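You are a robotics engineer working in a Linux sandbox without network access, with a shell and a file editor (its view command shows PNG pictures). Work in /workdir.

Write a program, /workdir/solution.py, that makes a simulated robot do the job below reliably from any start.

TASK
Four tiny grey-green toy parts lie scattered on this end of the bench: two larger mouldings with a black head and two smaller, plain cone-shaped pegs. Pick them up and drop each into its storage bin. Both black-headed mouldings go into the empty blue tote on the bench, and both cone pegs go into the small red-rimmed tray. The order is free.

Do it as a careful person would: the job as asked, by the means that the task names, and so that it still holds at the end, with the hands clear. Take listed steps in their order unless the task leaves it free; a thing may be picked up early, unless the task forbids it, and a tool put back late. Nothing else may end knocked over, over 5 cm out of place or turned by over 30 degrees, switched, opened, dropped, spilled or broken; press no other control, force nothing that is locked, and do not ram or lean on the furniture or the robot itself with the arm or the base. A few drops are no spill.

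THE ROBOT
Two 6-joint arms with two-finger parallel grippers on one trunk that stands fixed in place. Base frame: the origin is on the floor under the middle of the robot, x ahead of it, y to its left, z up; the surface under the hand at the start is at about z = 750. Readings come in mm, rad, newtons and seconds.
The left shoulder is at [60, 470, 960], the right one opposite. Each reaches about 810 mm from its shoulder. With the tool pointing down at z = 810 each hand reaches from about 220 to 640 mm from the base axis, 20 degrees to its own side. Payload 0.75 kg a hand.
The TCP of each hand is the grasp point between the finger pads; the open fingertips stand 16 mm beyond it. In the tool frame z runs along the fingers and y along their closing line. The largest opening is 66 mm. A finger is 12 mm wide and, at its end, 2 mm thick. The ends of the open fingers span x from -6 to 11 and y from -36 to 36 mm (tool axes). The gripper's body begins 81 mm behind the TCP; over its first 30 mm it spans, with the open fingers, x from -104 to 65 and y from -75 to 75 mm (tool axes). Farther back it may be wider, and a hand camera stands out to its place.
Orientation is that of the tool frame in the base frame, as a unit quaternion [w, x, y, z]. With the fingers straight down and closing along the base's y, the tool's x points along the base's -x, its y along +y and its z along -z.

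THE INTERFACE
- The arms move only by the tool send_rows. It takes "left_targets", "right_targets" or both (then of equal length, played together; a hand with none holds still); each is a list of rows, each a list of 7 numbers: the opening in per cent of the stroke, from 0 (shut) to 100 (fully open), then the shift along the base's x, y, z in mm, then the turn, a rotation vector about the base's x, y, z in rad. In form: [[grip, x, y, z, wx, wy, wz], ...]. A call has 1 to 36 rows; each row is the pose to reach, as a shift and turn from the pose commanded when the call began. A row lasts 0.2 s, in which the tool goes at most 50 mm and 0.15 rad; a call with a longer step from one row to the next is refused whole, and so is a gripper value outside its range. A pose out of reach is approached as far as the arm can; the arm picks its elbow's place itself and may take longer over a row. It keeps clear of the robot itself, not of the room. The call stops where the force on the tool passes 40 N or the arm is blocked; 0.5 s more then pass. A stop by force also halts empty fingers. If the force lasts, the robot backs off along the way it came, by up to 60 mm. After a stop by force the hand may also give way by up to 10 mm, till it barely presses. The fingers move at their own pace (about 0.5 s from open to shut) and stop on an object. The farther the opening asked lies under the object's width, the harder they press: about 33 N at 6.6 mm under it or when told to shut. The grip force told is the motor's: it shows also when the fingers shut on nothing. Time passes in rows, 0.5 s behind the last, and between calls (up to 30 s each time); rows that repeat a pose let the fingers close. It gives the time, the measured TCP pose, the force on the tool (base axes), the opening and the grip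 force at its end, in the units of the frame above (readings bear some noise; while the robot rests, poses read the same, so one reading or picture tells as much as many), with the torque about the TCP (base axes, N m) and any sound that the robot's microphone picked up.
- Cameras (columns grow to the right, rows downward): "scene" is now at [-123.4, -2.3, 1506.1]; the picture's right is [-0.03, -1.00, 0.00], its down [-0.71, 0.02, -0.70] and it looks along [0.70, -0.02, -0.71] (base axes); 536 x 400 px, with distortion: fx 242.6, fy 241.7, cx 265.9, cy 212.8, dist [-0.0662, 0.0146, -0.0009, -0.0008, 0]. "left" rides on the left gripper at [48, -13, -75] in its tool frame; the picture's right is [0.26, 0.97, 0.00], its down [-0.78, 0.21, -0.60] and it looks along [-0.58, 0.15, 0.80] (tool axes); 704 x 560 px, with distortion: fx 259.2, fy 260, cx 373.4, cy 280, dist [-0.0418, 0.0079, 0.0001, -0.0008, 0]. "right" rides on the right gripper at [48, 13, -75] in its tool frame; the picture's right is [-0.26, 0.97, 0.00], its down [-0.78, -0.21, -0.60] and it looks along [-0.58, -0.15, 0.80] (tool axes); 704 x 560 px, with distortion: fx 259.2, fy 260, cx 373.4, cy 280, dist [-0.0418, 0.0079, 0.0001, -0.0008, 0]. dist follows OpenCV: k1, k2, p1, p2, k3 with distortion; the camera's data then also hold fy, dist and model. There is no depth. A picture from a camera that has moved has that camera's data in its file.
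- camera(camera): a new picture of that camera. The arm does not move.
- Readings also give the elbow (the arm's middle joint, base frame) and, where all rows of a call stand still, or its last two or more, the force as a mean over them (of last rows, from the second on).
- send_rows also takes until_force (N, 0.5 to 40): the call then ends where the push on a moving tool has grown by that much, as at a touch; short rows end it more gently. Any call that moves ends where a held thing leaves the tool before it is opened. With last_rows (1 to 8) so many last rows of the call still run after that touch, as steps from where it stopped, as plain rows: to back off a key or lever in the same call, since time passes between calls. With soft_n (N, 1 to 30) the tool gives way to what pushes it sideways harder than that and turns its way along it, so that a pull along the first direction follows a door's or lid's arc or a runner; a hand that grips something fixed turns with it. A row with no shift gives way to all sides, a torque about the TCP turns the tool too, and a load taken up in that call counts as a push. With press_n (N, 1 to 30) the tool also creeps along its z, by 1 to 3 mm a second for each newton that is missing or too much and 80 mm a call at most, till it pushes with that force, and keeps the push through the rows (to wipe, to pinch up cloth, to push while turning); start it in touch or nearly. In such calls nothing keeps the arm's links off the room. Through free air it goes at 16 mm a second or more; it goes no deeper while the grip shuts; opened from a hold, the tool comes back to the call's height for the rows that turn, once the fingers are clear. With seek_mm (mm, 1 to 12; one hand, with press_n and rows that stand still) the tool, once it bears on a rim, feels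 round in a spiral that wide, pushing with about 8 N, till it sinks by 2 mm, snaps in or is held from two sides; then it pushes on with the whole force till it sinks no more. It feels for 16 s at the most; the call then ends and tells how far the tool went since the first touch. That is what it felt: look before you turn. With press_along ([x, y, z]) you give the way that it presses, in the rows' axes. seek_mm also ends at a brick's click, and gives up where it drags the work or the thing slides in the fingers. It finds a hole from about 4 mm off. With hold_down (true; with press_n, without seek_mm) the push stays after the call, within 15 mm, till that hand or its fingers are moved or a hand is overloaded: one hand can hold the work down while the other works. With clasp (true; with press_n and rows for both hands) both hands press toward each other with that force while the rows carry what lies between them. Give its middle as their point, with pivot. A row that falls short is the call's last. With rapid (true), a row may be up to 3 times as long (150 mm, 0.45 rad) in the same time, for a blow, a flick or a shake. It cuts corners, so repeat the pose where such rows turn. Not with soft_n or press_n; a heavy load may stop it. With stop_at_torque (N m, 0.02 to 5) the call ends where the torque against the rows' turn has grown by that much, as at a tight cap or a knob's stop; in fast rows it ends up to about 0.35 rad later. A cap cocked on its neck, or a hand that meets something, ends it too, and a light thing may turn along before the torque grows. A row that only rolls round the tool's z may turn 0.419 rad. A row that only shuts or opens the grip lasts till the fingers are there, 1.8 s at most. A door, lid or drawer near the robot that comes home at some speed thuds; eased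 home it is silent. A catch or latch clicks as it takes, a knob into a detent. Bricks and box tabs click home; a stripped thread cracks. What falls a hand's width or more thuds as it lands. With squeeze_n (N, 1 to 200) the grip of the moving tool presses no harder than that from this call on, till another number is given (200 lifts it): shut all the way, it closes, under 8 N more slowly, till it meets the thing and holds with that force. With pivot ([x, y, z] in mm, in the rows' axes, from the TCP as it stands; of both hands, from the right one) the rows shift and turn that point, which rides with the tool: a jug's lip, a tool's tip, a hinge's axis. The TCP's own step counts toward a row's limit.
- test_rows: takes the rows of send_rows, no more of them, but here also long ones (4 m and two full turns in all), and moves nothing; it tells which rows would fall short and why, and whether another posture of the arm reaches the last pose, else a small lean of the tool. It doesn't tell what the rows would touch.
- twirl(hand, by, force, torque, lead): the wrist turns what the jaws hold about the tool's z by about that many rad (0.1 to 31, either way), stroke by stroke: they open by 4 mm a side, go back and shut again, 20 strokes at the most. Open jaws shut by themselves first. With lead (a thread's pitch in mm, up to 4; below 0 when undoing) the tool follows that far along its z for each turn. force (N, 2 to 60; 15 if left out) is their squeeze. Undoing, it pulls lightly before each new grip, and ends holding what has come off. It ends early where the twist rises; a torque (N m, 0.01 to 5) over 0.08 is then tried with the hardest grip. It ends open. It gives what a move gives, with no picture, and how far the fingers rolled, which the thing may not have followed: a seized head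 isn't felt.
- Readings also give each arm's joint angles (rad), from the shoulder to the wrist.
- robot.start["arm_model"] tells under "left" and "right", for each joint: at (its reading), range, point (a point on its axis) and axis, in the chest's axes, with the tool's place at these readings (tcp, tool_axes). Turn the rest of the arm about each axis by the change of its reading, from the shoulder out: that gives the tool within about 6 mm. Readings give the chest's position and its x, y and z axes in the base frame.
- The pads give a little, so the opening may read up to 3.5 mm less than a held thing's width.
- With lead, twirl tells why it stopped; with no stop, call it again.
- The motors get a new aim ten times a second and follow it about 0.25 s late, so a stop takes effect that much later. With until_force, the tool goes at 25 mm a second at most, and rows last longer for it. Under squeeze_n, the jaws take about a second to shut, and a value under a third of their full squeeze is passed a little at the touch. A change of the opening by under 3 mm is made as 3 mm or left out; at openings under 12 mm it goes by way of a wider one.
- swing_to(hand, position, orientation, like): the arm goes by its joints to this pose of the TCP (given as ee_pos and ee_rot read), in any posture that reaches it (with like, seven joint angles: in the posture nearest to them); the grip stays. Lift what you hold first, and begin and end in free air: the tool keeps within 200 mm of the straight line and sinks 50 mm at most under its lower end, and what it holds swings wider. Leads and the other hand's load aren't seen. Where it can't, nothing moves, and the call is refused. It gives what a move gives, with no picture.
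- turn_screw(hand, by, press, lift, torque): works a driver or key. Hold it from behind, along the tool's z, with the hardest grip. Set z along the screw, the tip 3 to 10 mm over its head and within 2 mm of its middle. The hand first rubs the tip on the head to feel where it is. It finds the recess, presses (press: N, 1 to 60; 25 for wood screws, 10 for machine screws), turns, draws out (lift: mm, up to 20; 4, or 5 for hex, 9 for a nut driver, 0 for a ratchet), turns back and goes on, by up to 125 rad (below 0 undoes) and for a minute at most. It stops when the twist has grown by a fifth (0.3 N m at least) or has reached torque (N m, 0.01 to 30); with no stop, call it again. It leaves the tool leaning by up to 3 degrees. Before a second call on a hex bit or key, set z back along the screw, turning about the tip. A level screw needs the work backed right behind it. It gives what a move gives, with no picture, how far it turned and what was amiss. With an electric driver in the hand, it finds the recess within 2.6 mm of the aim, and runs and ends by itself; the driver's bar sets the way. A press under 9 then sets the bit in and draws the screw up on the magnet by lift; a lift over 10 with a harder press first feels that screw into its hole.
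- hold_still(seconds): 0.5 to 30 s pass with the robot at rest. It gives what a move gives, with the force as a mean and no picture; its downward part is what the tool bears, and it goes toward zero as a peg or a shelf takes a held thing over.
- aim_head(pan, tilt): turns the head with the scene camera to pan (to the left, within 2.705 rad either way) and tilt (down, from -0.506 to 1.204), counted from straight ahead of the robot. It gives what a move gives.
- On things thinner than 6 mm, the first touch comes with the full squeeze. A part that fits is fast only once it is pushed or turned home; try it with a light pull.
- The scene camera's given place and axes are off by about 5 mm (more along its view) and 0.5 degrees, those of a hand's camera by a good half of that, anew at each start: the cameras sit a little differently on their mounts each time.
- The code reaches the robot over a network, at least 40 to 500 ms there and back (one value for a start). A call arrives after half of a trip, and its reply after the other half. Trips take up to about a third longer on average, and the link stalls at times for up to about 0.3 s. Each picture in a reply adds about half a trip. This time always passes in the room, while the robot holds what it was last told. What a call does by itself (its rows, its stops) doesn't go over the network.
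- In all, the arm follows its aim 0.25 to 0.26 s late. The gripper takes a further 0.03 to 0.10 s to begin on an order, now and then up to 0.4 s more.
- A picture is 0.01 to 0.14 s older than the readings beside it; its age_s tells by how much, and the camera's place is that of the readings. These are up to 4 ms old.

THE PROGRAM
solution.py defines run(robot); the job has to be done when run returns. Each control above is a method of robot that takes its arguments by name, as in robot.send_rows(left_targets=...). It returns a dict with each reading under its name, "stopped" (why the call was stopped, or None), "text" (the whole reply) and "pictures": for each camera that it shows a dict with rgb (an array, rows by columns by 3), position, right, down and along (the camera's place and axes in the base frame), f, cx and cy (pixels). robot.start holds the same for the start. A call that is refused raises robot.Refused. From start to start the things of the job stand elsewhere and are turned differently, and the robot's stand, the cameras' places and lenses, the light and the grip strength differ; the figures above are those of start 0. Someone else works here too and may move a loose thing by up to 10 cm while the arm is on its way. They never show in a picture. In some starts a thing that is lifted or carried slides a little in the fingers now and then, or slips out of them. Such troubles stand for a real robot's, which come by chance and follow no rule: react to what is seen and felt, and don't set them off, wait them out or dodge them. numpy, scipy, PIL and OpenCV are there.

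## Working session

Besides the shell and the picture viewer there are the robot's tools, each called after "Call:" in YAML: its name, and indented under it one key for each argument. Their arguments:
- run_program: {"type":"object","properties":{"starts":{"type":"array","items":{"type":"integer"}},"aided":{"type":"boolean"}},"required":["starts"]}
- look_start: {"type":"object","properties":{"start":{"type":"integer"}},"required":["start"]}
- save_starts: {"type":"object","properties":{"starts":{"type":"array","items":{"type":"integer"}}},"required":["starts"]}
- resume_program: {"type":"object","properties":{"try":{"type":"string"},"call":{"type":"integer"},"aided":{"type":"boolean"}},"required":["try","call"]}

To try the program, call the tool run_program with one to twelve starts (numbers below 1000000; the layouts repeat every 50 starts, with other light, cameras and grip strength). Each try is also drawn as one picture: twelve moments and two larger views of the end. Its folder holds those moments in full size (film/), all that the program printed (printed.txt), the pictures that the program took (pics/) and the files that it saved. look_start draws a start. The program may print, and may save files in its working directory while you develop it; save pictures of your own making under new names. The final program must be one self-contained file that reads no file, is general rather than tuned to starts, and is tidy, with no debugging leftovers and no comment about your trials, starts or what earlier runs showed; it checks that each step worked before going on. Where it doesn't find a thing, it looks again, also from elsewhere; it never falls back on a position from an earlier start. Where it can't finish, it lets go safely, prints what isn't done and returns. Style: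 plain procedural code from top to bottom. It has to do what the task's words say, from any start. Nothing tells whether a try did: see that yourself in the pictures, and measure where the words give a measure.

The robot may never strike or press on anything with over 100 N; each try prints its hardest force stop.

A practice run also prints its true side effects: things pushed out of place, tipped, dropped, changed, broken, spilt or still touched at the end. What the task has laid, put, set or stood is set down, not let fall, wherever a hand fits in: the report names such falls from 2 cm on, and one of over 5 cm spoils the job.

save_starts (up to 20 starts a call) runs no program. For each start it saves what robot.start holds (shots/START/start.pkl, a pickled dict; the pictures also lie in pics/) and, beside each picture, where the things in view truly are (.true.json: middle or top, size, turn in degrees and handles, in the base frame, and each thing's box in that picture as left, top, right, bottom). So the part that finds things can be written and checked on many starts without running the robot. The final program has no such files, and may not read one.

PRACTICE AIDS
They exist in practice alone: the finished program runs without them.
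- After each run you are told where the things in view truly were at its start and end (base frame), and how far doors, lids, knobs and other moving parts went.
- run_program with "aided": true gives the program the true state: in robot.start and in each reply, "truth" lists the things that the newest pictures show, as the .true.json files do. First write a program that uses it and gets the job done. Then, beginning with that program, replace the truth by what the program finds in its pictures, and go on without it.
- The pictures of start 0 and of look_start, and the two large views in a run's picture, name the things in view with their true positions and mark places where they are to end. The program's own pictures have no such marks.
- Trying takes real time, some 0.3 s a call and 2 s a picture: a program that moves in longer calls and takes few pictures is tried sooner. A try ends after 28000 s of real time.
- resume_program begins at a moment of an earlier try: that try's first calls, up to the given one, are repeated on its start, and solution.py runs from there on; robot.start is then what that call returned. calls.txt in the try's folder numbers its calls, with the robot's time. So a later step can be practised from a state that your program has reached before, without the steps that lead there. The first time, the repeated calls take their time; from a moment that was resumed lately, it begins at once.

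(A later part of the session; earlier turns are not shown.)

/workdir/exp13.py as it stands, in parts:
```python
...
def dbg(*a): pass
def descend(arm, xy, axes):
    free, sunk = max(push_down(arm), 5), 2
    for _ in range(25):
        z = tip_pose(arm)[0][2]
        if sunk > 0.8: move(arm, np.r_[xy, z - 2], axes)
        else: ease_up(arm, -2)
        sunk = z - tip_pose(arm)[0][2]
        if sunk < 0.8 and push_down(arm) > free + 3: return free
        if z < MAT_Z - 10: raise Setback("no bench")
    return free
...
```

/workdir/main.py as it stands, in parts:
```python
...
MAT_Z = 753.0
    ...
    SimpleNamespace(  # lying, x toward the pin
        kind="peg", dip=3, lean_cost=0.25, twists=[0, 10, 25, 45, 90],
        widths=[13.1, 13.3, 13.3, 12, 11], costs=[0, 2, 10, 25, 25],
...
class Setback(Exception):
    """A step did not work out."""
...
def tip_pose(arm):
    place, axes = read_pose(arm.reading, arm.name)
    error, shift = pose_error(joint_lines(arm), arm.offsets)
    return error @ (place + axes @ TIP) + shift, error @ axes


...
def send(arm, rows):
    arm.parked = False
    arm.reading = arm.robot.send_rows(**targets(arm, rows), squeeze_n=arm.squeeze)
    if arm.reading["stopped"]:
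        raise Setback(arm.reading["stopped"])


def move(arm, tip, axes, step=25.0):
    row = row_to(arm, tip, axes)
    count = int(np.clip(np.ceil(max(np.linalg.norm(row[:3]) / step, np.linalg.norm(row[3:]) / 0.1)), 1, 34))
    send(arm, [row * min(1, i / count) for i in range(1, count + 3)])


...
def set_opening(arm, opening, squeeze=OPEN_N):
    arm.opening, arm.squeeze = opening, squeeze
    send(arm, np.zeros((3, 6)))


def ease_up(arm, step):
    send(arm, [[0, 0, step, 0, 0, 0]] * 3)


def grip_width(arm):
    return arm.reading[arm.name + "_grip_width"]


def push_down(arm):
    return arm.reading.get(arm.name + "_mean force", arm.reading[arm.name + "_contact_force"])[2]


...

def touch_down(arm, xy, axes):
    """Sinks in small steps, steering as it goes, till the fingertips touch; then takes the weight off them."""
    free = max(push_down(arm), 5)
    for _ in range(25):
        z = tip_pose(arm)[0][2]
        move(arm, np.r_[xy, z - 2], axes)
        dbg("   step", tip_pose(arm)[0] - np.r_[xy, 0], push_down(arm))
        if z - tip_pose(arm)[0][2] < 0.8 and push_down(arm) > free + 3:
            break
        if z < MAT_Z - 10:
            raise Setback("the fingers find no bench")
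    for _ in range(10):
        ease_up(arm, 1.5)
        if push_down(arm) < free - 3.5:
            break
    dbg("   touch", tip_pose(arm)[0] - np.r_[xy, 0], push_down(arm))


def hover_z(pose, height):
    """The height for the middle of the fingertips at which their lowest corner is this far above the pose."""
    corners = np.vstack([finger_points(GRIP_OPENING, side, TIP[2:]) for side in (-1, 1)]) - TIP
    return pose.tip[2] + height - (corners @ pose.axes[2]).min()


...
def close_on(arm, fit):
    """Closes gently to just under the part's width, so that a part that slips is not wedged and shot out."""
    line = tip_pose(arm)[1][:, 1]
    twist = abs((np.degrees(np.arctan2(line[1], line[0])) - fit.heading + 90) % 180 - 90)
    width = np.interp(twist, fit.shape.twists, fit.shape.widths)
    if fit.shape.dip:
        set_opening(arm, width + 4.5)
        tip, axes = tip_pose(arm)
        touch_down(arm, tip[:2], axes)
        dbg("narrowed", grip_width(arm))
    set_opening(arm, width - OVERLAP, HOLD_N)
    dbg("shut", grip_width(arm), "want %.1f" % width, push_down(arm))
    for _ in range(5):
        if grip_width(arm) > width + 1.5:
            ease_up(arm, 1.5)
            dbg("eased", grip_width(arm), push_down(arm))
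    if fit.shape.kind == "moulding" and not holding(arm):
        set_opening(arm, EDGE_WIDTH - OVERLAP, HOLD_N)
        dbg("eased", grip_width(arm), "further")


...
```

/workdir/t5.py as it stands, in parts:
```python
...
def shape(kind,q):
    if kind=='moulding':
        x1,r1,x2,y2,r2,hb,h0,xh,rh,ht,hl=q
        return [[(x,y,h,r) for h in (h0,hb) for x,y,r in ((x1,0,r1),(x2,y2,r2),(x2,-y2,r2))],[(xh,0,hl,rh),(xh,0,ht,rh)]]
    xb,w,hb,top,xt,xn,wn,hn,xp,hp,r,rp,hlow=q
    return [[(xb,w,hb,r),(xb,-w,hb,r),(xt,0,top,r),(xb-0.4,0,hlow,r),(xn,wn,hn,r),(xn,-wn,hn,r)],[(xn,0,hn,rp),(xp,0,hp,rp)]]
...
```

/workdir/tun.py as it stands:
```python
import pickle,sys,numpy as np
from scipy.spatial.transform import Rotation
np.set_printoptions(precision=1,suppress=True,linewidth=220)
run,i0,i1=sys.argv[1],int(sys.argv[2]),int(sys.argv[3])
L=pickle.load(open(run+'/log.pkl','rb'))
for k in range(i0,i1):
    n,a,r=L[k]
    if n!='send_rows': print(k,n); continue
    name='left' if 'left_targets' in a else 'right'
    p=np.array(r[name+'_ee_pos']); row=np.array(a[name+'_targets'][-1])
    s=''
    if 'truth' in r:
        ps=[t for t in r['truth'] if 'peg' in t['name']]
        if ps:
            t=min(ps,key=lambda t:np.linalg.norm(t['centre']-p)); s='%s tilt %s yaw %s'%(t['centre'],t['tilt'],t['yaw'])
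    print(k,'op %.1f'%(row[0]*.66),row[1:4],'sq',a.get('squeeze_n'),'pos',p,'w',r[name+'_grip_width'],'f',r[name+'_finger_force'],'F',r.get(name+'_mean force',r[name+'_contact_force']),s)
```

```bash
cd /workdir && python3 - <<'EOF'
s=open('main.py').read()
old=s[s.index('def touch_down('):s.index('def hover_z')]
new='''def touch_down(arm, xy, axes):
    """Sinks in small steps, steering only while the fingertips are free, till they touch; then takes the weight off."""
    free, sinking = max(push_down(arm), 5), True
    for _ in range(25):
        z = tip_pose(arm)[0][2]
        if sinking:
            move(arm, np.r_[xy, z - 2], axes)
        else:
            nudge(arm, -2)
        dbg("   step", tip_pose(arm)[0] - np.r_[xy, 0], push_down(arm))
        sinking = z - tip_pose(arm)[0][2] > 0.8
        if not sinking and push_down(arm) > free + 3:
            break
        if z < MAT_Z - 10:
            raise Setback("the fingers find no bench")
    for _ in range(10):
        nudge(arm, 1.5)
        if push_down(arm) < free - 3.5:
            break
    dbg("   touch", tip_pose(arm)[0] - np.r_[xy, 0], push_down(arm))


'''
s=s.replace(old,new)
s=s.replace('''def ease_up(arm, step):
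    send(arm, [[0, 0, step, 0, 0, 0]] * 3)''','''def nudge(arm, up):
    send(arm, [[0, 0, up, 0, 0, 0]] * 3)''')
s=s.replace('''    if fit.shape.dip:
        set_opening(arm, width + 4.5)
        tip, axes = tip_pose(arm)
        touch_down(arm, tip[:2], axes)
        dbg("narrowed", grip_width(arm))
''','')
s=s.replace("            ease_up(arm, 1.5)\n","            nudge(arm, 1.5)\n")
s=s.replace('kind="peg", dip=3, lean','kind="peg", dip=3.5, lean')
assert 'ease_up' not in s
open('main.py','w').write(s)
EOF
sed -i 's/ease_up(/nudge(/g' exp13.py; cat main.py rec.py > solution.py; python3 -m py_compile solution.py
```

```text
(no output)
```

Call:
run_program:
  starts: [54,100,111,126,135,107,129,82,56,120,137,72]

```text
start 54: the program ran to its end; ended at 340 s after 218 calls; force stops 0; side effects: none; picture: runs/026_start54/film.png
truly, at the start (base frame, mm): black-headed moulding middle [334.0, -71.0, 757.0], turned 146.0 degrees; empty blue tote middle [576.0, -79.0, 786.0], turned -90.0 degrees; black-headed moulding middle [445.0, -64.0, 757.0], turned -3.0 degrees; cone peg middle [373.0, 180.0, 755.0], turned -90.0 degrees; small red tray middle [551.0, 212.0, 763.0], turned -90.0 degrees; cone peg middle [358.0, 254.0, 755.0], turned -20.0 degrees; red stop button of the right fume booth middle [508.0, 548.0, 985.0], slid to -0.0 (shut 0.0, open 4.0)
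truly, at the end (base frame, mm): empty blue tote middle [576.0, -79.0, 786.0], turned -90.0 degrees; black-headed moulding middle [620.0, -123.0, 758.0], turned 4.0 degrees; cone peg middle [552.0, 256.0, 758.0], turned -9.0 degrees; small red tray middle [551.0, 212.0, 763.0], turned -90.0 degrees; cone peg middle [546.0, 212.0, 758.0], turned -10.0 degrees; green start button of the right fume booth middle [508.0, 554.0, 898.0], slid to -0.0 (shut 0.0, open 4.0); fan speed knob of the right fume booth middle [505.0, 548.0, 820.0], turned to 0.0 degrees (shut 0.0, open 120.0)
truly, parts that move: red stop button of the right fume booth slides from 0 (shut) to 4 (open) mm: -0 at the start, -0 to -0 on the way, -0 at the end; green start button of the right fume booth slides from 0 (shut) to 4 (open) mm: -0 at the start, -0 to -0 on the way, -0 at the end; fan speed knob of the right fume booth turns from 0 (shut) to 120 (open) degrees: 0 at the start, 0 to 0 on the way, 0 at the end
Done: 2 of 2 mouldings seen in the tote.
Done: 2 of 2 pegs seen in the tray.

start 100: the program ran to its end; ended at 469 s after 278 calls; force stops 0; side effects: none; picture: runs/026_start100/film.png
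truly, at the start (base frame, mm): black-headed moulding middle [416.0, 101.0, 757.0], turned -11.0 degrees; empty blue tote middle [526.0, -79.0, 786.0], turned -90.0 degrees; black-headed moulding middle [385.0, -114.0, 757.0], turned -48.0 degrees; cone peg middle [323.0, 180.0, 755.0], turned -90.0 degrees; small red tray middle [501.0, 213.0, 763.0], turned -90.0 degrees; cone peg middle [308.0, 254.0, 755.0], turned -20.0 degrees; red stop button of the right fume booth middle [458.0, 548.0, 985.0], slid to -0.0 (shut 0.0, open 4.0); green start button of the right fume booth middle [458.0, 554.0, 898.0], slid to -0.0 (shut 0.0, open 4.0); fan speed knob of the right fume booth middle [455.0, 548.0, 820.0], turned to 0.0 degrees (shut 0.0, open 120.0)
truly, at the end (base frame, mm): black-headed moulding middle [490.0, 9.0, 760.0], turned 155.0 degrees; empty blue tote middle [526.0, -79.0, 786.0], turned -90.0 degrees; black-headed moulding middle [571.0, -81.0, 758.0], turned -20.0 degrees; cone peg middle [490.0, 162.0, 758.0], turned -176.0 degrees; small red tray middle [501.0, 212.0, 763.0], turned -90.0 degrees; cone peg middle [497.0, 207.0, 758.0], turned 6.0 degrees
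truly, parts that move: red stop button of the right fume booth slides from 0 (shut) to 4 (open) mm: -0 at the start, -0 to -0 on the way, -0 at the end; green start button of the right fume booth slides from 0 (shut) to 4 (open) mm: -0 at the start, -0 to -0 on the way, -0 at the end; fan speed knob of the right fume booth turns from 0 (shut) to 120 (open) degrees: 0 at the start, 0 to 0 on the way, 0 at the end
Putting a peg away: stopped in row 5 (left hand): the held thing left the tool; the commanded pose is now the measured one
Putting a moulding away: it is not in the fingers
Done: 2 of 2 mouldings seen in the tote.
Done: 2 of 2 pegs seen in the tray.

start 111: the program ran to its end; ended at 403 s after 275 calls; force stops 0; side effects: none; picture: runs/026_start111/film.png
truly, at the start (base frame, mm): black-headed moulding middle [403.0, 98.0, 757.0], turned -7.0 degrees; empty blue tote middle [526.0, -79.0, 786.0], turned -90.0 degrees; black-headed moulding middle [310.0, -60.0, 757.0], turned -88.0 degrees; cone peg middle [323.0, 180.0, 755.0], turned -90.0 degrees; small red tray middle [501.0, 212.0, 763.0], turned -90.0 degrees; cone peg middle [308.0, 254.0, 755.0], turned -20.0 degrees; red stop button of the right fume booth middle [458.0, 548.0, 985.0], slid to -0.0 (shut 0.0, open 4.0); green start button of the right fume booth middle [458.0, 554.0, 898.0], slid to -0.0 (shut 0.0, open 4.0); fan speed knob of the right fume booth middle [455.0, 548.0, 820.0], turned to 0.0 degrees (shut 0.0, open 120.0)
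truly, at the end (base frame, mm): empty blue tote middle [526.0, -79.0, 786.0], turned -90.0 degrees; black-headed moulding middle [567.0, -90.0, 759.0], turned -165.0 degrees; cone peg middle [495.0, 244.0, 758.0], turned -173.0 degrees; small red tray middle [501.0, 212.0, 763.0], turned -90.0 degrees; cone peg middle [498.0, 206.0, 758.0], turned -13.0 degrees
truly, parts that move: red stop button of the right fume booth slides from 0 (shut) to 4 (open) mm: -0 at the start, -0 to -0 on the way, -0 at the end; green start button of the right fume booth slides from 0 (shut) to 4 (open) mm: -0 at the start, -0 to -0 on the way, -0 at the end; fan speed knob of the right fume booth turns from 0 (shut) to 120 (open) degrees: 0 at the start, 0 to 0 on the way, 0 at the end
Putting a peg away: stopped in row 4 (left hand): the held thing left the tool; the commanded pose is now the measured one
Done: 2 of 2 mouldings seen in the tote.
Done: 2 of 2 pegs seen in the tray.

start 126: the program ran to its end; ended at 356 s after 222 calls; force stops 0; side effects: none; picture: runs/026_start126/film.png
truly, at the start (base frame, mm): black-headed moulding middle [413.0, -69.0, 757.0], turned 119.0 degrees; empty blue tote middle [576.0, -79.0, 786.0], turned -90.0 degrees; black-headed moulding middle [327.0, -77.0, 757.0], turned 118.0 degrees; cone peg middle [373.0, 180.0, 755.0], turned -90.0 degrees; small red tray middle [551.0, 212.0, 763.0], turned -90.0 degrees; cone peg middle [358.0, 254.0, 755.0], turned -20.0 degrees; red stop button of the right fume booth middle [508.0, 548.0, 985.0], slid to -0.0 (shut 0.0, open 4.0)
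truly, at the end (base frame, mm): black-headed moulding middle [623.0, -116.0, 758.0], turned 91.0 degrees; empty blue tote middle [576.0, -79.0, 786.0], turned -90.0 degrees; cone peg middle [554.0, 177.0, 758.0], turned -5.0 degrees; small red tray middle [551.0, 212.0, 763.0], turned -90.0 degrees; cone peg middle [556.0, 224.0, 758.0], turned -9.0 degrees
truly, parts that move: red stop button of the right fume booth slides from 0 (shut) to 4 (open) mm: -0 at the start, -0 to -0 on the way, -0 at the end; green start button of the right fume booth slides from 0 (shut) to 4 (open) mm: -0 at the start, -0 to -0 on the way, -0 at the end; fan speed knob of the right fume booth turns from 0 (shut) to 120 (open) degrees: 0 at the start, 0 to 0 on the way, 0 at the end
Done: 2 of 2 mouldings seen in the tote.
Done: 2 of 2 pegs seen in the tray.

start 135: the program ran to its end; ended at 510 s after 335 calls; force stops 1, the hardest at 40 N; side effects: none; picture: runs/026_start135/film.png
truly, at the start (base frame, mm): black-headed moulding middle [319.0, 43.0, 757.0], turned 20.0 degrees; empty blue tote middle [476.0, -79.0, 786.0], turned -90.0 degrees; black-headed moulding middle [295.0, -102.0, 757.0], turned 121.0 degrees; cone peg middle [273.0, 180.0, 755.0], turned -90.0 degrees; small red tray middle [451.0, 212.0, 763.0], turned -90.0 degrees; cone peg middle [258.0, 254.0, 755.0], turned -20.0 degrees; red stop button of the right fume booth middle [408.0, 548.0, 985.0], slid to -0.0 (shut 0.0, open 4.0); green start button of the right fume booth middle [408.0, 554.0, 898.0], slid to -0.0 (shut 0.0, open 4.0)
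truly, at the end (base frame, mm): black-headed moulding middle [477.0, -93.0, 759.0], turned 78.0 degrees; empty blue tote middle [476.0, -79.0, 786.0], turned -90.0 degrees; black-headed moulding middle [520.0, -89.0, 758.0], turned -172.0 degrees; cone peg middle [460.0, 239.0, 757.0], turned -11.0 degrees; small red tray middle [451.0, 212.0, 763.0], turned -90.0 degrees; cone peg middle [443.0, 194.0, 758.0], turned -149.0 degrees; fan speed knob of the right fume booth middle [405.0, 548.0, 820.0], turned to 0.0 degrees (shut 0.0, open 120.0); steel paint mask with 4 windows middle [375.0, 710.0, 759.0], turned -90.0 degrees
truly, parts that move: red stop button of the right fume booth slides from 0 (shut) to 4 (open) mm: -0 at the start, -0 to -0 on the way, -0 at the end; green start button of the right fume booth slides from 0 (shut) to 4 (open) mm: -0 at the start, -0 to -0 on the way, -0 at the end; fan speed knob of the right fume booth turns from 0 (shut) to 120 (open) degrees: 0 at the start, 0 to 0 on the way, 0 at the end
Putting a peg away: stopped in row 1 (left hand): the force on the tool passed its limit at 40 N (the readings are from after the stop); the commanded pose is now the measured one
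Done: 2 of 2 mouldings seen in the tote.
Done: 2 of 2 pegs seen in the tray.

start 107: the program ran to its end; ended at 349 s after 227 calls; force stops 0; side effects: none; picture: runs/026_start107/film.png
truly, at the start (base frame, mm): black-headed moulding middle [442.0, -90.0, 757.0], turned 97.0 degrees; empty blue tote middle [576.0, -129.0, 786.0], turned -90.0 degrees; black-headed moulding middle [386.0, -120.0, 757.0], turned -134.0 degrees; cone peg middle [373.0, 130.0, 755.0], turned -90.0 degrees; small red tray middle [551.0, 163.0, 763.0], turned -90.0 degrees; cone peg middle [358.0, 204.0, 755.0], turned -20.0 degrees; red stop button of the right fume booth middle [508.0, 498.0, 985.0], slid to -0.0 (shut 0.0, open 4.0); green start button of the right fume booth middle [508.0, 504.0, 898.0], slid to -0.0 (shut 0.0, open 4.0)
truly, at the end (base frame, mm): black-headed moulding middle [622.0, -159.0, 758.0], turned 74.0 degrees; empty blue tote middle [576.0, -129.0, 786.0], turned -90.0 degrees; cone peg middle [556.0, 122.0, 757.0], turned -33.0 degrees; small red tray middle [545.0, 163.0, 763.0], turned -92.0 degrees; cone peg middle [558.0, 181.0, 757.0], turned -30.0 degrees; fan speed knob of the right fume booth middle [505.0, 498.0, 820.0], turned to 0.0 degrees (shut 0.0, open 120.0); steel paint mask with 4 windows middle [475.0, 660.0, 759.0], turned -90.0 degrees
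truly, parts that move: red stop button of the right fume booth slides from 0 (shut) to 4 (open) mm: -0 at the start, -0 to -0 on the way, -0 at the end; green start button of the right fume booth slides from 0 (shut) to 4 (open) mm: -0 at the start, -0 to -0 on the way, -0 at the end; fan speed knob of the right fume booth turns from 0 (shut) to 120 (open) degrees: 0 at the start, 0 to 0 on the way, 0 at the end
Done: 2 of 2 mouldings seen in the tote.
Done: 2 of 2 pegs seen in the tray.

start 129: the program ran to its end; ended at 326 s after 241 calls; force stops 0; side effects: none; picture: runs/026_start129/film.png
truly, at the start (base frame, mm): black-headed moulding middle [362.0, -94.0, 757.0], turned 139.0 degrees; empty blue tote middle [526.0, -79.0, 786.0], turned -90.0 degrees; black-headed moulding middle [266.0, -99.0, 757.0], turned -10.0 degrees; cone peg middle [323.0, 180.0, 755.0], turned -90.0 degrees; small red tray middle [501.0, 212.0, 763.0], turned -90.0 degrees; cone peg middle [308.0, 254.0, 755.0], turned -20.0 degrees; red stop button of the right fume booth middle [458.0, 548.0, 985.0], slid to -0.0 (shut 0.0, open 4.0); green start button of the right fume booth middle [458.0, 554.0, 898.0], slid to -0.0 (shut 0.0, open 4.0); fan speed knob of the right fume booth middle [455.0, 548.0, 820.0], turned to 0.0 degrees (shut 0.0, open 120.0)
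truly, at the end (base frame, mm): empty blue tote middle [526.0, -79.0, 786.0], turned -90.0 degrees; black-headed moulding middle [526.0, -91.0, 759.0], turned 73.0 degrees; cone peg middle [498.0, 260.0, 758.0], turned 5.0 degrees; small red tray middle [501.0, 212.0, 763.0], turned -90.0 degrees; cone peg middle [509.0, 210.0, 757.0], turned -12.0 degrees; fan speed knob of the right fume booth middle [455.0, 548.0, 820.0], turned to 0.0 degrees (shut 0.0, open 120.0); steel paint mask with 4 windows middle [425.0, 710.0, 759.0], turned -90.0 degrees
truly, parts that move: red stop button of the right fume booth slides from 0 (shut) to 4 (open) mm: -0 at the start, -0 to -0 on the way, -0 at the end; green start button of the right fume booth slides from 0 (shut) to 4 (open) mm: -0 at the start, -0 to -0 on the way, -0 at the end; fan speed knob of the right fume booth turns from 0 (shut) to 120 (open) degrees: 0 at the start, 0 to 0 on the way, 0 at the end
Done: 2 of 2 mouldings seen in the tote.
Done: 2 of 2 pegs seen in the tray.

start 82: the program ran to its end; ended at 388 s after 278 calls; force stops 0; side effects: none; picture: runs/026_start82/film.png
truly, at the start (base frame, mm): black-headed moulding middle [286.0, 34.0, 757.0], turned 21.0 degrees; empty blue tote middle [526.0, -79.0, 786.0], turned -90.0 degrees; black-headed moulding middle [295.0, -61.0, 757.0], turned -91.0 degrees; cone peg middle [323.0, 180.0, 755.0], turned -90.0 degrees; small red tray middle [501.0, 212.0, 763.0], turned -90.0 degrees; cone peg middle [308.0, 254.0, 755.0], turned -20.0 degrees; red stop button of the right fume booth middle [458.0, 548.0, 985.0], slid to -0.0 (shut 0.0, open 4.0); green start button of the right fume booth middle [458.0,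 554.0, 898.0], slid to -0.0 (shut 0.0, open 4.0); fan speed knob of the right fume booth middle [455.0, 548.0, 820.0], turned to 0.0 degrees (shut 0.0, open 120.0)
truly, at the end (base frame, mm): empty blue tote middle [526.0, -79.0, 786.0], turned -90.0 degrees; cone peg middle [501.0, 233.0, 758.0], turned -14.0 degrees; small red tray middle [501.0, 212.0, 763.0], turned -90.0 degrees; green start button of the right fume booth middle [458.0, 554.0, 898.0], slid to -0.0 (shut 0.0, open 4.0); fan speed knob of the right fume booth middle [455.0, 548.0, 820.0], turned to 0.0 degrees (shut 0.0, open 120.0); steel paint mask with 4 windows middle [425.0, 710.0, 759.0], turned -90.0 degrees
truly, parts that move: red stop button of the right fume booth slides from 0 (shut) to 4 (open) mm: -0 at the start, -0 to -0 on the way, -0 at the end; green start button of the right fume booth slides from 0 (shut) to 4 (open) mm: -0 at the start, -0 to -0 on the way, -0 at the end; fan speed knob of the right fume booth turns from 0 (shut) to 120 (open) degrees: 0 at the start, 0 to 0 on the way, 0 at the end
Putting a peg away: it is no longer where it was
Done: 2 of 2 mouldings seen in the tote.
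Not done: 1 of 2 pegs seen in the tray.

start 56: the program ran to its end; ended at 398 s after 254 calls; force stops 0; side effects: none; picture: runs/026_start56/film.png
truly, at the start (base frame, mm): black-headed moulding middle [405.0, -33.0, 757.0], turned -82.0 degrees; empty blue tote middle [576.0, -129.0, 786.0], turned -90.0 degrees; black-headed moulding middle [338.0, -157.0, 757.0], turned -42.0 degrees; cone peg middle [373.0, 130.0, 755.0], turned -90.0 degrees; small red tray middle [551.0, 163.0, 763.0], turned -90.0 degrees; cone peg middle [358.0, 204.0, 755.0], turned -20.0 degrees
truly, at the end (base frame, mm): black-headed moulding middle [619.0, -169.0, 758.0], turned 173.0 degrees; empty blue tote middle [576.0, -129.0, 786.0], turned -90.0 degrees; cone peg middle [560.0, 141.0, 757.0], turned 6.0 degrees; small red tray middle [545.0, 167.0, 763.0], turned -91.0 degrees; cone peg middle [555.0, 194.0, 757.0], turned -5.0 degrees; fan speed knob of the right fume booth middle [505.0, 498.0, 820.0], turned to 0.0 degrees (shut 0.0, open 120.0); steel paint mask with 4 windows middle [475.0, 660.0, 759.0], turned -90.0 degrees
truly, parts that move: red stop button of the right fume booth slides from 0 (shut) to 4 (open) mm: -0 at the start, -0 to -0 on the way, -0 at the end; green start button of the right fume booth slides from 0 (shut) to 4 (open) mm: -0 at the start, -0 to -0 on the way, -0 at the end; fan speed knob of the right fume booth turns from 0 (shut) to 120 (open) degrees: 0 at the start, 0 to 0 on the way, 0 at the end
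Done: 2 of 2 mouldings seen in the tote.
Done: 2 of 2 pegs seen in the tray.

start 120: the program ran to its end; ended at 316 s after 212 calls; force stops 0; side effects: none; picture: runs/026_start120/film.png
truly, at the start (base frame, mm): black-headed moulding middle [347.0, -126.0, 757.0], turned 95.0 degrees; empty blue tote middle [476.0, -79.0, 786.0], turned -90.0 degrees; black-headed moulding middle [296.0, 16.0, 757.0], turned 113.0 degrees; cone peg middle [273.0, 180.0, 755.0], turned -90.0 degrees; small red tray middle [451.0, 212.0, 763.0], turned -90.0 degrees; cone peg middle [258.0, 254.0, 755.0], turned -20.0 degrees; red stop button of the right fume booth middle [408.0, 548.0, 985.0], slid to -0.0 (shut 0.0, open 4.0); green start button of the right fume booth middle [408.0, 554.0, 898.0], slid to -0.0 (shut 0.0, open 4.0); fan speed knob of the right fume booth middle [405.0, 548.0, 820.0], turned to 0.0 degrees (shut 0.0, open 120.0)
truly, at the end (base frame, mm): empty blue tote middle [476.0, -79.0, 786.0], turned -90.0 degrees; black-headed moulding middle [477.0, -97.0, 759.0], turned -120.0 degrees; cone peg middle [449.0, 180.0, 758.0], turned 0.0 degrees; small red tray middle [451.0, 212.0, 763.0], turned -90.0 degrees; cone peg middle [452.0, 223.0, 758.0], turned -19.0 degrees; red stop button of the right fume booth middle [408.0, 548.0, 985.0], slid to -0.0 (shut 0.0, open 4.0); green start button of the right fume booth middle [408.0, 554.0, 898.0], slid to -0.0 (shut 0.0, open 4.0); fan speed knob of the right fume booth middle [405.0, 548.0, 820.0], turned to 0.0 degrees (shut 0.0, open 120.0); steel paint mask with 4 windows middle [375.0, 710.0, 759.0], turned -90.0 degrees
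truly, parts that move: red stop button of the right fume booth slides from 0 (shut) to 4 (open) mm: -0 at the start, -0 to -0 on the way, -0 at the end; green start button of the right fume booth slides from 0 (shut) to 4 (open) mm: -0 at the start, -0 to -0 on the way, -0 at the end; fan speed knob of the right fume booth turns from 0 (shut) to 120 (open) degrees: 0 at the start, 0 to 0 on the way, 0 at the end
Done: 2 of 2 mouldings seen in the tote.
Done: 2 of 2 pegs seen in the tray.

start 137: the program ran to its end; ended at 355 s after 225 calls; force stops 0; side effects: none; picture: runs/026_start137/film.png
truly, at the start (base frame, mm): black-headed moulding middle [429.0, -147.0, 757.0], turned 72.0 degrees; empty blue tote middle [576.0, -129.0, 786.0], turned -90.0 degrees; black-headed moulding middle [389.0, -106.0, 757.0], turned 165.0 degrees; cone peg middle [373.0, 130.0, 755.0], turned -90.0 degrees; small red tray middle [551.0, 163.0, 763.0], turned -90.0 degrees; cone peg middle [358.0, 204.0, 755.0], turned -20.0 degrees; red stop button of the right fume booth middle [508.0, 498.0, 985.0], slid to -0.0 (shut 0.0, open 4.0); green start button of the right fume booth middle [508.0, 504.0, 898.0], slid to -0.0 (shut 0.0, open 4.0); fan speed knob of the right fume booth middle [505.0, 498.0, 820.0], turned to 0.0 degrees (shut 0.0, open 120.0)
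truly, at the end (base frame, mm): empty blue tote middle [575.0, -129.0, 786.0], turned -90.0 degrees; black-headed moulding middle [626.0, -168.0, 758.0], turned 176.0 degrees; cone peg middle [564.0, 129.0, 757.0], turned -15.0 degrees; small red tray middle [547.0, 165.0, 763.0], turned -91.0 degrees; cone peg middle [550.0, 167.0, 758.0], turned -14.0 degrees; fan speed knob of the right fume booth middle [505.0, 498.0, 820.0], turned to 0.0 degrees (shut 0.0, open 120.0); steel paint mask with 4 windows middle [475.0, 660.0, 759.0], turned -90.0 degrees
truly, parts that move: red stop button of the right fume booth slides from 0 (shut) to 4 (open) mm: -0 at the start, -0 to -0 on the way, -0 at the end; green start button of the right fume booth slides from 0 (shut) to 4 (open) mm: -0 at the start, -0 to -0 on the way, -0 at the end; fan speed knob of the right fume booth turns from 0 (shut) to 120 (open) degrees: 0 at the start, 0 to 0 on the way, 0 at the end
Done: 2 of 2 mouldings seen in the tote.
Done: 2 of 2 pegs seen in the tray.

start 72: the program ran to its end; ended at 327 s after 222 calls; force stops 0; side effects: none; picture: runs/026_start72/film.png
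truly, at the start (base frame, mm): black-headed moulding middle [343.0, 135.0, 757.0], turned -127.0 degrees; empty blue tote middle [476.0, -29.0, 786.0], turned -90.0 degrees; black-headed moulding middle [335.0, 14.0, 757.0], turned -174.0 degrees; cone peg middle [273.0, 230.0, 755.0], turned -90.0 degrees; small red tray middle [451.0, 262.0, 763.0], turned -90.0 degrees; cone peg middle [258.0, 304.0, 755.0], turned -20.0 degrees; red stop button of the right fume booth middle [408.0, 598.0, 985.0], slid to -0.0 (shut 0.0, open 4.0); green start button of the right fume booth middle [408.0, 604.0, 898.0], slid to -0.0 (shut 0.0, open 4.0); fan speed knob of the right fume booth middle [405.0, 598.0, 820.0], turned to 0.0 degrees (shut 0.0, open 120.0); steel paint mask with 4 windows middle [375.0, 760.0, 759.0], turned -90.0 degrees
truly, at the end (base frame, mm): black-headed moulding middle [453.0, 59.0, 760.0], turned 164.0 degrees; empty blue tote middle [476.0, -29.0, 786.0], turned -90.0 degrees; cone peg middle [450.0, 314.0, 758.0], turned -11.0 degrees; small red tray middle [451.0, 262.0, 763.0], turned -90.0 degrees; cone peg middle [448.0, 254.0, 758.0], turned -14.0 degrees; red stop button of the right fume booth middle [408.0, 598.0, 985.0], slid to -0.0 (shut 0.0, open 4.0); green start button of the right fume booth middle [408.0, 604.0, 898.0], slid to -0.0 (shut 0.0, open 4.0); fan speed knob of the right fume booth middle [405.0, 598.0, 820.0], turned to 0.0 degrees (shut 0.0, open 120.0)
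truly, parts that move: red stop button of the right fume booth slides from 0 (shut) to 4 (open) mm: -0 at the start, -0 to -0 on the way, -0 at the end; green start button of the right fume booth slides from 0 (shut) to 4 (open) mm: -0 at the start, -0 to -0 on the way, -0 at the end; fan speed knob of the right fume booth turns from 0 (shut) to 120 (open) degrees: 0 at the start, 0 to 0 on the way, 0 at the end
Done: 2 of 2 mouldings seen in the tote.
Done: 2 of 2 pegs seen in the tray.
```

```bash
cd /workdir && python3 brief.py runs/026* | cut -c1-300
```

```text
== runs/026_start100
PART21 p(311,263)-0.09 p(329,190)-0.09 m(386,-113)0.10 m(424,114)0.12
23 p L | (312,263) y-15 l-0 bT(0.98) -2.0,-1.6 z754.6 shut 13.1/13.1 r13.1 END rel z762 w13.1
64 p L | (329,190) y-85 l-0 bT(0.98) 0.3,0.6 z754.7 shut 13.1/13.1 r13.1 END rel z759 w11.2 !!Putting a peg away: stopped in row 5 (left hand): the held thing left 
101 m L | (428,113) y-5 l30 bT(0.95) 1.5,0.2 z756.1 shut 12.6/12.5 r12.6 END rel z802 w12.6
149 m R | (388,-116) y-40 l30 bT(0.92) -0.4,-0.4 z757.6 shut 12.5/12.6 r12.5 END !!Putting a moulding away: it is not in the fingers
PART208 p(504,222)-0.15* p(352,395)-0.04 m(491,8)0.11* m(570,-85)0.15*
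210 p L | (352,396) y-65 l-0 bT(0.98) -0.5,1.3 z753.4 shut 13.1/13.2 r13.1 END rel z758 w13.1
PART276 p(496,176)-0.19* p(503,223)-0.16* m(492,8)0.10* m(570,-85)0.13*
== runs/026_start107
PART21 p(364,211)-0.09 p(380,136)-0.09 m(442,-94)0.11 m(387,-125)0.11
22 p L | (364,211) y-20 l-0 bT(0.98) 0.7,0.4 z755.5 shut 12.8/13.1 r12.8 END rel z763 w12.8
61 p L | (383,136) y-90 l-0 bT(0.99) 0.5,0.5 z755.8 shut 13.1/13.1 r13.1 END rel z760 w13.1
106 m R | (446,-96) y0 l15 bT(0.98) -0.2,1.0 z755.1 shut 17.0/16.5 r17.0 END rel z763 w17.0
151 m R | (387,-125) y45 l-0 bT(0.99) 0.0,-0.2 z754.3 shut 12.6/12.5 r12.6 END rel z778 w12.6
PART225 p(565,190)-0.20* p(564,130)-0.18* m(572,-202)0.12* m(621,-169)0.16*
== runs/026_start111
PART21 p(333,189)-0.10 p(315,263)-0.09 m(314,-62)0.09 m(405,93)0.10
23 p L | (316,262) y-20 l-0 bT(0.98) -1.0,0.3 z756.4 shut 12.9/13.1 r12.9 END rel z761 w12.9
62 p L | (335,189) y-90 l-0 bT(0.99) -0.4,0.2 z757.2 shut 13.6/13.1 !!Putting a peg away: stopped in row 4 (left hand): the held thing left 
92 m R | (408,95) y20 l36 bT(0.95) 1.4,-0.3 z754.2 shut 12.2/13.4 r12.2 END rel z768 w12.2
138 m R | (315,-62) y90 l-0 bT(0.96) 1.0,0.4 z751.7 shut 12.6/12.4 r12.6 END rel z764 w12.6
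PART206 p(505,222)-0.16* p(332,187)-0.09 m(570,-89)0.11* m(499,-145)0.18*
208 p L | (333,187) y50 l-0 bT(0.99) -0.2,-0.4 z755.7 shut 12.9/13.1 r12.9 END rel z761 w12.9
PART273 p(499,260)-0.17* p(504,222)-0.16* m(570,-90)0.11* m(499,-145)0.17*
== runs/026_start120
PART20 p(271,174)-0.10 p(256,248)-0.10 m(343,-122)0.08 m(293,20)0.12
21 p L | (256,249) y-20 l-0 bT(0.98) 0.8,-0.0 z754.8 shut 13.0/13.1 r13.0 END rel z761 w13.0
58 p L | (269,174) y-90 l-0 bT(0.98) 0.0,0.4 z755.1 shut 13.1/13.1 r13.1 END rel z761 w13.0
102 m R | (292,20) y-60 l-0 bT(0.99) -0.6,-0.7 z753.7 shut 12.4/12.5 r12.4 END rel z763 w12.1
144 m R | (345,-122) y0 l22 bT(0.94) 0.1,1.2 z756.2 shut 16.9/16.5 r16.9 END rel z770 w16.9
PART211 p(449,214)-0.17* p(446,172)-0.17* m(466,-154)0.13* m(472,-93)0.15*
== runs/026_start126
PART23 p(373,180)-0.10 p(358,254)-0.09 m(420,-70)0.09 m(334,-77)0.12
25 p L | (358,254) y-20 l-0 bT(0.98) -1.5,-0.2 z755.6 shut 13.2/13.1 r13.2 END rel z762 w13.2
64 p L | (374,181) y-90 l-0 bT(0.99) 0.5,1.3 z755.4 shut 13.0/13.1 r13.0 END rel z761 w13.0
108 m R | (420,-68) y30 l8 bT(0.98) 0.3,-0.2 z754.2 shut 16.8/16.5 r16.8 END rel z764 w16.8
148 m R | (334,-77) y-60 l-0 bT(0.98) 0.7,0.4 z753.8 shut 12.6/12.4 r12.6 END rel z771 w12.6
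PART220 p(554,225)-0.17* p(551,178)-0.16* m(553,-148)0.12* m(629,-116)0.14*
== runs/026_start129
PART21 p(318,175)-0.10 p(303,250)-0.09 m(256,-89)0.08 m(352,-83)0.09
23 p L | (303,250) y-20 l-0 bT(0.98) -2.8,-0.6 z756.3 shut 13.0/13.1 r13.0 END rel z762 w13.0
62 p L | (318,176) y-90 l-0 bT(0.98) 1.0,-0.1 z756.5 shut 11.2/13.1 r11.2 | (318,176) y-90 l-0 bT(0.98) -0.9,-1.5 z756.2 shut 13.0/13.1 r13.0 END rel z761 w13.0
133 m R | (353,-83) y-40 l8 bT(0.98) -0.4,-1.1 z755.1 shut 12.4/12.5 r12.4 END rel z770 w12.4
171 m R | (256,-90) y-10 l-0 bT(0.98) -0.0,-0.7 z753.6 shut 12.7/12.4 r12.7 END rel z770 w12.7
PART240 p(502,204)-0.17* p(492,254)-0.15* m(494,-144)0.14* m(515,-76)0.16*
== runs/026_start135
PART21 p(282,178)-0.10 p(267,251)-0.08 m(304,-105)0.10 m(330,41)0.10
23 p L | (267,252) y-20 l-0 bT(0.98) -1.6,-0.6 z754.3 shut 11.5/13.1 !!Putting a peg away: stopped in row 1 (left hand): the force on the too
49 p L | (281,177) y-90 l-0 bT(0.98) -2.0,1.6 z752.9 shut 12.2/13.3 r12.2 | (276,163) y20 l-0 | (277,164) y20 l-0 bT(0.98) -0.3,-1.1 z752.9 shut 13.4/13.1 r13.4 END rel z762 w13.4
127 m R | (333,40) y20 l22 bT(0.95) -1.5,0.9 z758.8 shut 12.5/12.4 r12.5 END rel z762 w12.5
168 m R | (304,-106) y-60 l-0 bT(0.99) -0.4,-0.4 z755.9 shut 12.8/12.5 r12.8 END rel z762 w12.8
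PART232 p(469,233)-0.17* p(249,185)-0.17 m(527,-98)0.12* m(485,-101)0.15*
234 p L | (249,187) y5 l-0 bT(0.93) -0.6,-0.9 z751.7 shut 2.9/5.1 r2.9 | (212,221) y-30 l-20 | (210,220) y-30 l-20 bT(0.98) -0.8,-0.3 z753.7 shut 5.1/5.1 r5.1 END rel z760 w5.1
PART333 p(453,188)-0.19* p(470,233)-0.17* m(527,-98)0.11* m(485,-101)0.15*
== runs/026_start137
PART23 p(369,131)-0.12 p(356,206)-0.09 m(433,-154)0.11 m(392,-113)0.12
25 p L | (357,206) y-20 l-0 bT(0.97) -1.2,-0.4 z756.2 shut 12.9/13.1 r12.9 END rel z761 w12.9
64 p L | (375,132) y-90 l-0 bT(0.98) -0.5,0.8 z756.9 shut 13.2/13.1 r13.2 END rel z762 w13.2
110 m R | (392,-113) y-15 l-0 bT(0.98) -1.4,1.4 z757.2 shut 12.5/12.5 r12.5 END rel z764 w12.5
152 m R | (435,-156) y-20 l15 bT(0.97) -0.1,-2.0 z758.4 shut 28.1/16.5 e28.1 e28.1 e28.1 e17.2 r16.8 END rel z778 w16.8
PART223 p(564,137)-0.16* p(549,176)-0.16* m(626,-180)0.12* m(552,-211)0.16*
== runs/026_start54
PART22 p(379,188)-0.10 p(361,262)-0.10 m(451,-64)0.10 m(339,-70)0.12
24 p L | (362,261) y-20 l-0 bT(0.98) -1.0,-0.5 z754.8 shut 12.9/13.1 r12.9 END rel z760 w12.9
63 p L | (378,190) y-90 l-0 bT(0.99) 1.2,-0.2 z755.5 shut 12.9/13.1 r12.9 END rel z759 w12.9
105 m R | (454,-63) y-5 l22 bT(0.94) 0.6,0.7 z756.7 shut 12.6/12.4 r12.6 END rel z765 w12.6
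148 m R | (340,-69) y-35 l-0 bT(0.99) 0.3,-1.0 z754.2 shut 12.6/12.5 r12.6 END rel z778 w12.6
PART216 p(551,224)-0.16* p(556,268)-0.15* m(563,-152)0.11* m(626,-120)0.15*
== runs/026_start56
PART21 p(370,132)-0.10 p(354,206)-0.10 m(338,-156)0.08 m(405,-29)0.10
23 p L | (354,206) y-20 l-0 bT(0.98) -0.6,-0.4 z755.2 shut 13.2/13.1 r13.2 END rel z762 w13.2
64 p L | (369,132) y-90 l-0 bT(0.99) 3.6,-1.6 z755.2 | (369,132) y-90 l-0 bT(0.99) -1.5,2.6 z755.7 shut 13.1/13.1 r13.1 END rel z761 w13.1
137 m R | (407,-28) y100 l8 bT(0.96) -0.4,-2.7 z755.9 shut 12.6/12.4 r12.5 END END rel z765 w12.6
183 m R | (336,-153) y-40 l-0 bT(0.98) 1.0,2.2 z754.8 shut 12.6/12.4 r12.6 END rel z777 w12.6
PART252 p(548,199)-0.17* p(554,146)-0.15* m(616,-164)0.11* m(552,-194)0.16*
== runs/026_start72
PART21 p(266,230)-0.11 p(251,306)-0.10 m(338,11)0.10 m(344,131)0.10
23 p L | (251,307) y-15 l-0 bT(0.98) 0.1,0.3 z755.2 shut 13.3/13.2 r13.3 END rel z760 w13.3
60 p L | (268,235) y-90 l-0 | (270,235) y-90 l-0 bT(0.98) 0.6,0.1 z755.7 shut 13.3/13.2 r13.3 END rel z762 w12.9
103 m L | (340,140) y-35 l15 bT(0.97) -2.4,0.7 z755.8 shut 17.0/16.5 r17.0 END rel z781 w16.6
146 m R | (340,11) y5 l15 bT(0.94) 1.5,-0.9 z754.3 shut 12.6/12.4 r12.6 END rel z773 w12.6
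PART220 p(445,321)-0.18* p(444,261)-0.17* m(461,-95)0.12* m(454,58)0.13*
== runs/026_start82
PART20 p(320,177)-0.10 p(305,251)-0.09 m(295,-60)0.09 m(287,36)0.10
21 p L | (306,251) y-20 l-0 bT(0.97) -0.5,0.4 z754.2 shut 12.2/13.1 r12.2 !!Putting a peg away: it is no longer where it was
55 p L | (320,177) y-90 l-0 bT(0.98) -0.1,0.3 z754.3 shut 12.9/13.1 r12.9 END rel z760 w12.9
96 m R | (286,36) y25 l8 bT(0.98) 1.7,-1.6 z754.5 shut 12.5/12.5 r12.5 END rel z769 w12.5
140 m R | (294,-61) y85 l-0 bT(0.96) 1.6,1.4 z753.0 shut 12.5/12.5 r12.5 END rel z772 w12.5
PART205 p(497,228)-0.17* m(521,-91)0.14* m(500,-151)0.16*
PART241 p(497,228)-0.17* m(520,-91)0.15* m(499,-151)0.16*
PART277 p(497,228)-0.17* m(520,-92)0.15* m(499,-152)0.16* !!Not done: 1 of 2 pegs seen in the tray.
```

```bash
cd /workdir && python3 tun.py runs/026_start82 26 56; sed -n '/^ 21 FETCH/,/^ 55 FETCH/p' runs/026_start82/trace.txt | cut -c1-160; python3 tun.py runs/026_start135 28 52; cat closeup.py
```

```text
26 camera
27 test_rows
28 op 28.0 [ -0.9  -1.5 -34.6] sq 7 pos [317.  254.  833.1] w 27.0 f 0.0 F [2.69, -1.15, 6.43] 
29 camera
30 op 28.0 [ -4.1   1.9 -31.7] sq 7 pos [312.4 255.8 800.5] w 27.0 f 0.0 F [0.97, -0.49, 5.43] 
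31 camera
32 op 28.0 [ -0.8  -1.9 -16.1] sq 7 pos [311.8 254.3 785.1] w 27.0 f 0.0 F [1.63, 0.32, 6.31] 
33 camera
34 op 28.0 [-0.5 -1.3 -2. ] sq 7 pos [309.4 253.3 782.1] w 27.0 f 0.0 F [-2.62, 1.47, 5.53] 
35 op 28.0 [ 1.9 -0.4 -1.9] sq 7 pos [311.7 252.5 781.3] w 27.0 f 0.1 F [-0.9, 0.34, 6.23] 
36 op 28.0 [-0.4  0.4 -2. ] sq 7 pos [311.  253.1 779.6] w 27.0 f 0.1 F [-2.26, 0.57, 5.18] 
37 op 28.0 [ 0.3 -0.2 -2. ] sq 7 pos [310.8 253.5 776.6] w 27.0 f 0.1 F [-3.03, 2.11, 6.41] 
38 op 28.0 [ 0.5 -0.6 -2. ] sq 7 pos [310.4 253.9 773.4] w 27.0 f 0.2 F [-5.28, 3.6, 5.81] 
39 op 28.0 [ 0.8 -1.1 -2. ] sq 7 pos [312.1 251.9 772.4] w 27.0 f 0.0 F [-2.89, 1.76, 6.04] 
40 op 28.0 [-0.8  1.  -2. ] sq 7 pos [313.2 252.1 771.2] w 27.0 f 0.0 F [2.41, -1.27, 6.26] 
41 op 28.0 [-2.   0.8 -2.1] sq 7 pos [311.9 253.1 769.6] w 27.0 f 0.0 F [-1.96, 2.97, 5.48] 
42 op 28.0 [-0.7 -0.3 -2. ] sq 7 pos [311.9 253.  769.6] w 27.0 f 0.7 F [0.48, 2.09, 10.37] 
43 op 28.0 [0.  0.  1.5] sq 7 pos [311.9 253.  769.6] w 27.0 f 0.4 F [0.24, 2.38, 8.83] 
44 op 28.0 [0.  0.  1.5] sq 7 pos [311.4 252.5 769.7] w 27.0 f 0.1 F [-0.7, 3.0, 4.32] 
45 op 28.0 [0.  0.  1.5] sq 7 pos [310.4 252.8 769.6] w 27.0 f 0.1 F [-1.65, 1.88, 2.56] 
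46 camera
47 op 11.3 [0. 0. 0.] sq 2 pos [308.1 252.8 769.5] w 12.2 f 0.0 F [-1.34, 1.09, 3.43] 
48 op 11.3 [ 0.4  0.7 18. ] sq 2 pos [304.  257.  776.8] w 12.2 f 0.1 F [2.89, -2.95, -10.44] 
49 op 28.0 [0. 0. 0.] sq 7 pos [304.8 256.9 778. ] w 28.1 f 0.0 F [3.41, -3.39, -10.01] 
50 test_rows
51 op 28.0 [ 1.1  0.6 27.5] sq 7 pos [304.9 259.3 803.6] w 28.1 f 0.1 F [-1.94, 0.48, -10.24] 
52 op 28.0 [ 7.5 -1.3 59.9] sq 7 pos [314.  255.3 863.1] w 28.1 f 0.0 F [-0.19, -0.19, -9.61] 
53 camera
54 camera
55 op 28.0 [0. 0. 0.] sq 7 pos [314.6 255.  863.7] w 28.1 f 0.1 F [1.56, -1.96, -8.92] 
 21 FETCH peg [305.3 250.6] left
 26    bin tote [517.5 -76.7   0.4] from [524.1 -77.6   0.2] wrong 0.00 n 4590
 26    bin tray [494.9 209.8  -0.1] from [499.  211.4  -0.1] wrong 0.00 n 191
 26    bin tray [495.9 211.4  -0.1] from [499.  211.4  -0.1] wrong 0.00 n 147
 26    blob [282.2  31.4] d 298 m 0.98 10 p 0.87 100 s 0.78 90 
 26    blob [305.6 250.7] d 187 m 0.88 80 p 0.99 70 s 0.87 0 
 27 grip [305.6 250.7 753. ] [-20.    0.   -3.5] cost 0.0 room 42
 29    blob [305.2 251. ] d 155 m 0.85 80 p 0.98 70 s 0.86 0 
 29 joints left [-0.   0.   0.   1.8  0.2  0.9] 8 0.07
 31    blob [304.8 251. ] d 126 m 0.83 85 p 0.98 70 s 0.85 150 
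 31 joints left [-0.   0.   0.   1.9  0.2  0.9] 9 0.07
 33    blob [304.8 250.8] d 111 m 0.81 85 p 0.98 70 s 0.84 150 
 33 joints left [-0.   0.   0.   1.9  0.2  0.9] 10 0.07
 34    step [ -2.1   0.3 766.7] 5.53
 35    step [  0.5  -0.5 765.8] 6.23
 36    step [ -0.3   0.2 764.1] 5.18
 37    step [ -0.5   0.7 761.1] 6.41
 38    step [ -0.9   1.2 758. ] 5.81
 39    step [  1.   -1.  756.9] 6.04
 40    step [  2.2  -0.7 755.7] 6.26
 41    step [  0.8   0.3 754.1] 5.48
 42    step [  0.8   0.2 754.1] 10.37
 45    touch [ -0.9   0.  754.2] 2.56
 46    blob [304.6 250.9] d 97 m 0.79 95 p 0.97 70 s 0.83 150 
 46 between True -0.5 0.4 z 754.2
 47 shut 12.2 want 13.1 3.43
 48 risen 12.2 761.5414108197546
 54    bin tote [517.5 -76.8   0.4] from [524.1 -77.6   0.2] wrong 0.00 n 4588
 54    bin tray [494.5 210.1  -0. ] from [495.9 211.4  -0.1] wrong 0.00 n 183
 54    bin tray [494.7 211.4   0. ] from [495.9 211.4  -0.1] wrong 0.00 n 155
 54    blob [281.5  31.8] d 292 m 0.98 15 p 0.86 105 s 0.76 90 
 54    blob [315.9 174.2] d 206 m 0.85 120 p 0.97 250 s 0.91 110 
 55 !! Putting a peg away: it is no longer where it was
 55    arm left grip 0.2 end 3.8
 55 FETCH peg [320.3 176.8] left
28 test_rows
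29 op 28.0 [  0.7  -7.9 -35.8] sq 7 pos [266.  264.9 829.1] w 27.2 f 0.0 F [2.55, -0.59, 6.78] 
30 camera
31 op 28.0 [ -2.   -1.3 -28.5] sq 7 pos [265.3 263.8 800.7] w 27.2 f 0.1 F [3.96, -1.84, 6.66] 
32 camera
33 op 28.0 [ -1.5  -2.3 -17. ] sq 7 pos [263.2 262.2 784. ] w 27.2 f 0.0 F [4.09, -2.09, 6.83] 
34 camera
35 op 28.0 [ 0.5 -2.2 -2.1] sq 7 pos [260.8 262.7 780. ] w 27.2 f 0.1 F [-2.48, 4.07, 6.51] 
36 op 28.0 [ 3.  -2.6 -2.2] sq 7 pos [262.2 260.6 777. ] w 27.2 f 0.1 F [-5.86, 6.36, 5.64] 
37 op 28.0 [ 1.5 -0.6 -2.1] sq 7 pos [262.8 260.  775. ] w 27.2 f 0.1 F [-7.45, 7.95, 5.7] 
38 op 28.0 [ 0.9  0.  -2. ] sq 7 pos [265.5 257.7 773.5] w 27.2 f 0.0 F [-2.81, 2.95, 6.23] 
39 op 28.0 [-1.9  2.2 -1.9] sq 7 pos [264.4 258.4 772.2] w 27.2 f 0.1 F [-3.58, 1.84, 3.67] 
40 op 28.0 [-0.9  1.4 -1.9] sq 7 pos [264.3 259.1 771.3] w 27.2 f 0.1 F [1.84, -2.72, 6.49] 
41 op 28.0 [-0.8  0.7 -1.9] sq 7 pos [263.7 260.4 769.3] w 26.9 f 0.1 F [-1.65, 1.85, 6.05] 
42 op 28.0 [-0.1 -0.5 -2. ] sq 7 pos [263.8 260.3 769.3] w 27.2 f 0.1 F [-2.85, 4.01, 13.48] 
43 op 28.0 [0.  0.  1.5] sq 7 pos [263.8 260.3 769.2] w 27.2 f 0.3 F [-2.95, 4.68, 12.29] 
44 op 28.0 [0.  0.  1.5] sq 7 pos [263.7 260.3 769.2] w 27.2 f 0.0 F [-1.56, 3.12, 6.03] 
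45 op 28.0 [0.  0.  1.5] sq 7 pos [262.7 261.  769.2] w 27.2 f 0.0 F [-0.67, 1.74, 0.09] 
46 camera
47 op 11.3 [0. 0. 0.] sq 2 pos [263.8 263.5 769. ] w 11.5 f 0.0 F [0.82, -0.68, 1.21] 
48 op 11.3 [ 1.1  0.  18. ] sq 2 pos [262.7 260.9 769.1] w 11.2 f 0.1 F [0.2, 0.2, -0.4] 
49 op 28.0 [0. 0. 0.] sq 7 pos [262.7 261.2 769. ] w 28.2 f 0.0 F [2.31, -3.58, -0.95] 
50 test_rows
51 op 28.0 [ 2.1  0.3 36.1] sq 7 pos [259.9 266.  798.1] w 28.2 f 0.0 F [-2.94, 1.98, -10.88] 
import pickle,sys,cv2,numpy as np
def load(run):
    L=pickle.load(open(run+'/log.pkl','rb'))
    for n,k,r in L[1:]:
        for p in r['pictures'].values(): p['rgb']=cv2.imdecode(p['rgb'],1)
    return L
if __name__=='__main__':
    L=load(sys.argv[1]); T=[]
    for i in map(int,sys.argv[2:]):
        if L[i][0]!='camera': continue
        p=list(L[i][2]['pictures'].values())[0]
        im=cv2.resize(p['rgb'][160:290,300:450,::-1],None,fx=2.5,fy=2.5,interpolation=cv2.INTER_CUBIC); cv2.putText(im,str(i),(3,14),0,0.5,(0,255,255)); T.append(im)
    while len(T)%5: T.append(T[0]*0)
    cv2.imwrite('v.png',np.vstack([np.hstack(T[i:i+5]) for i in range(0,len(T),5)]))
```

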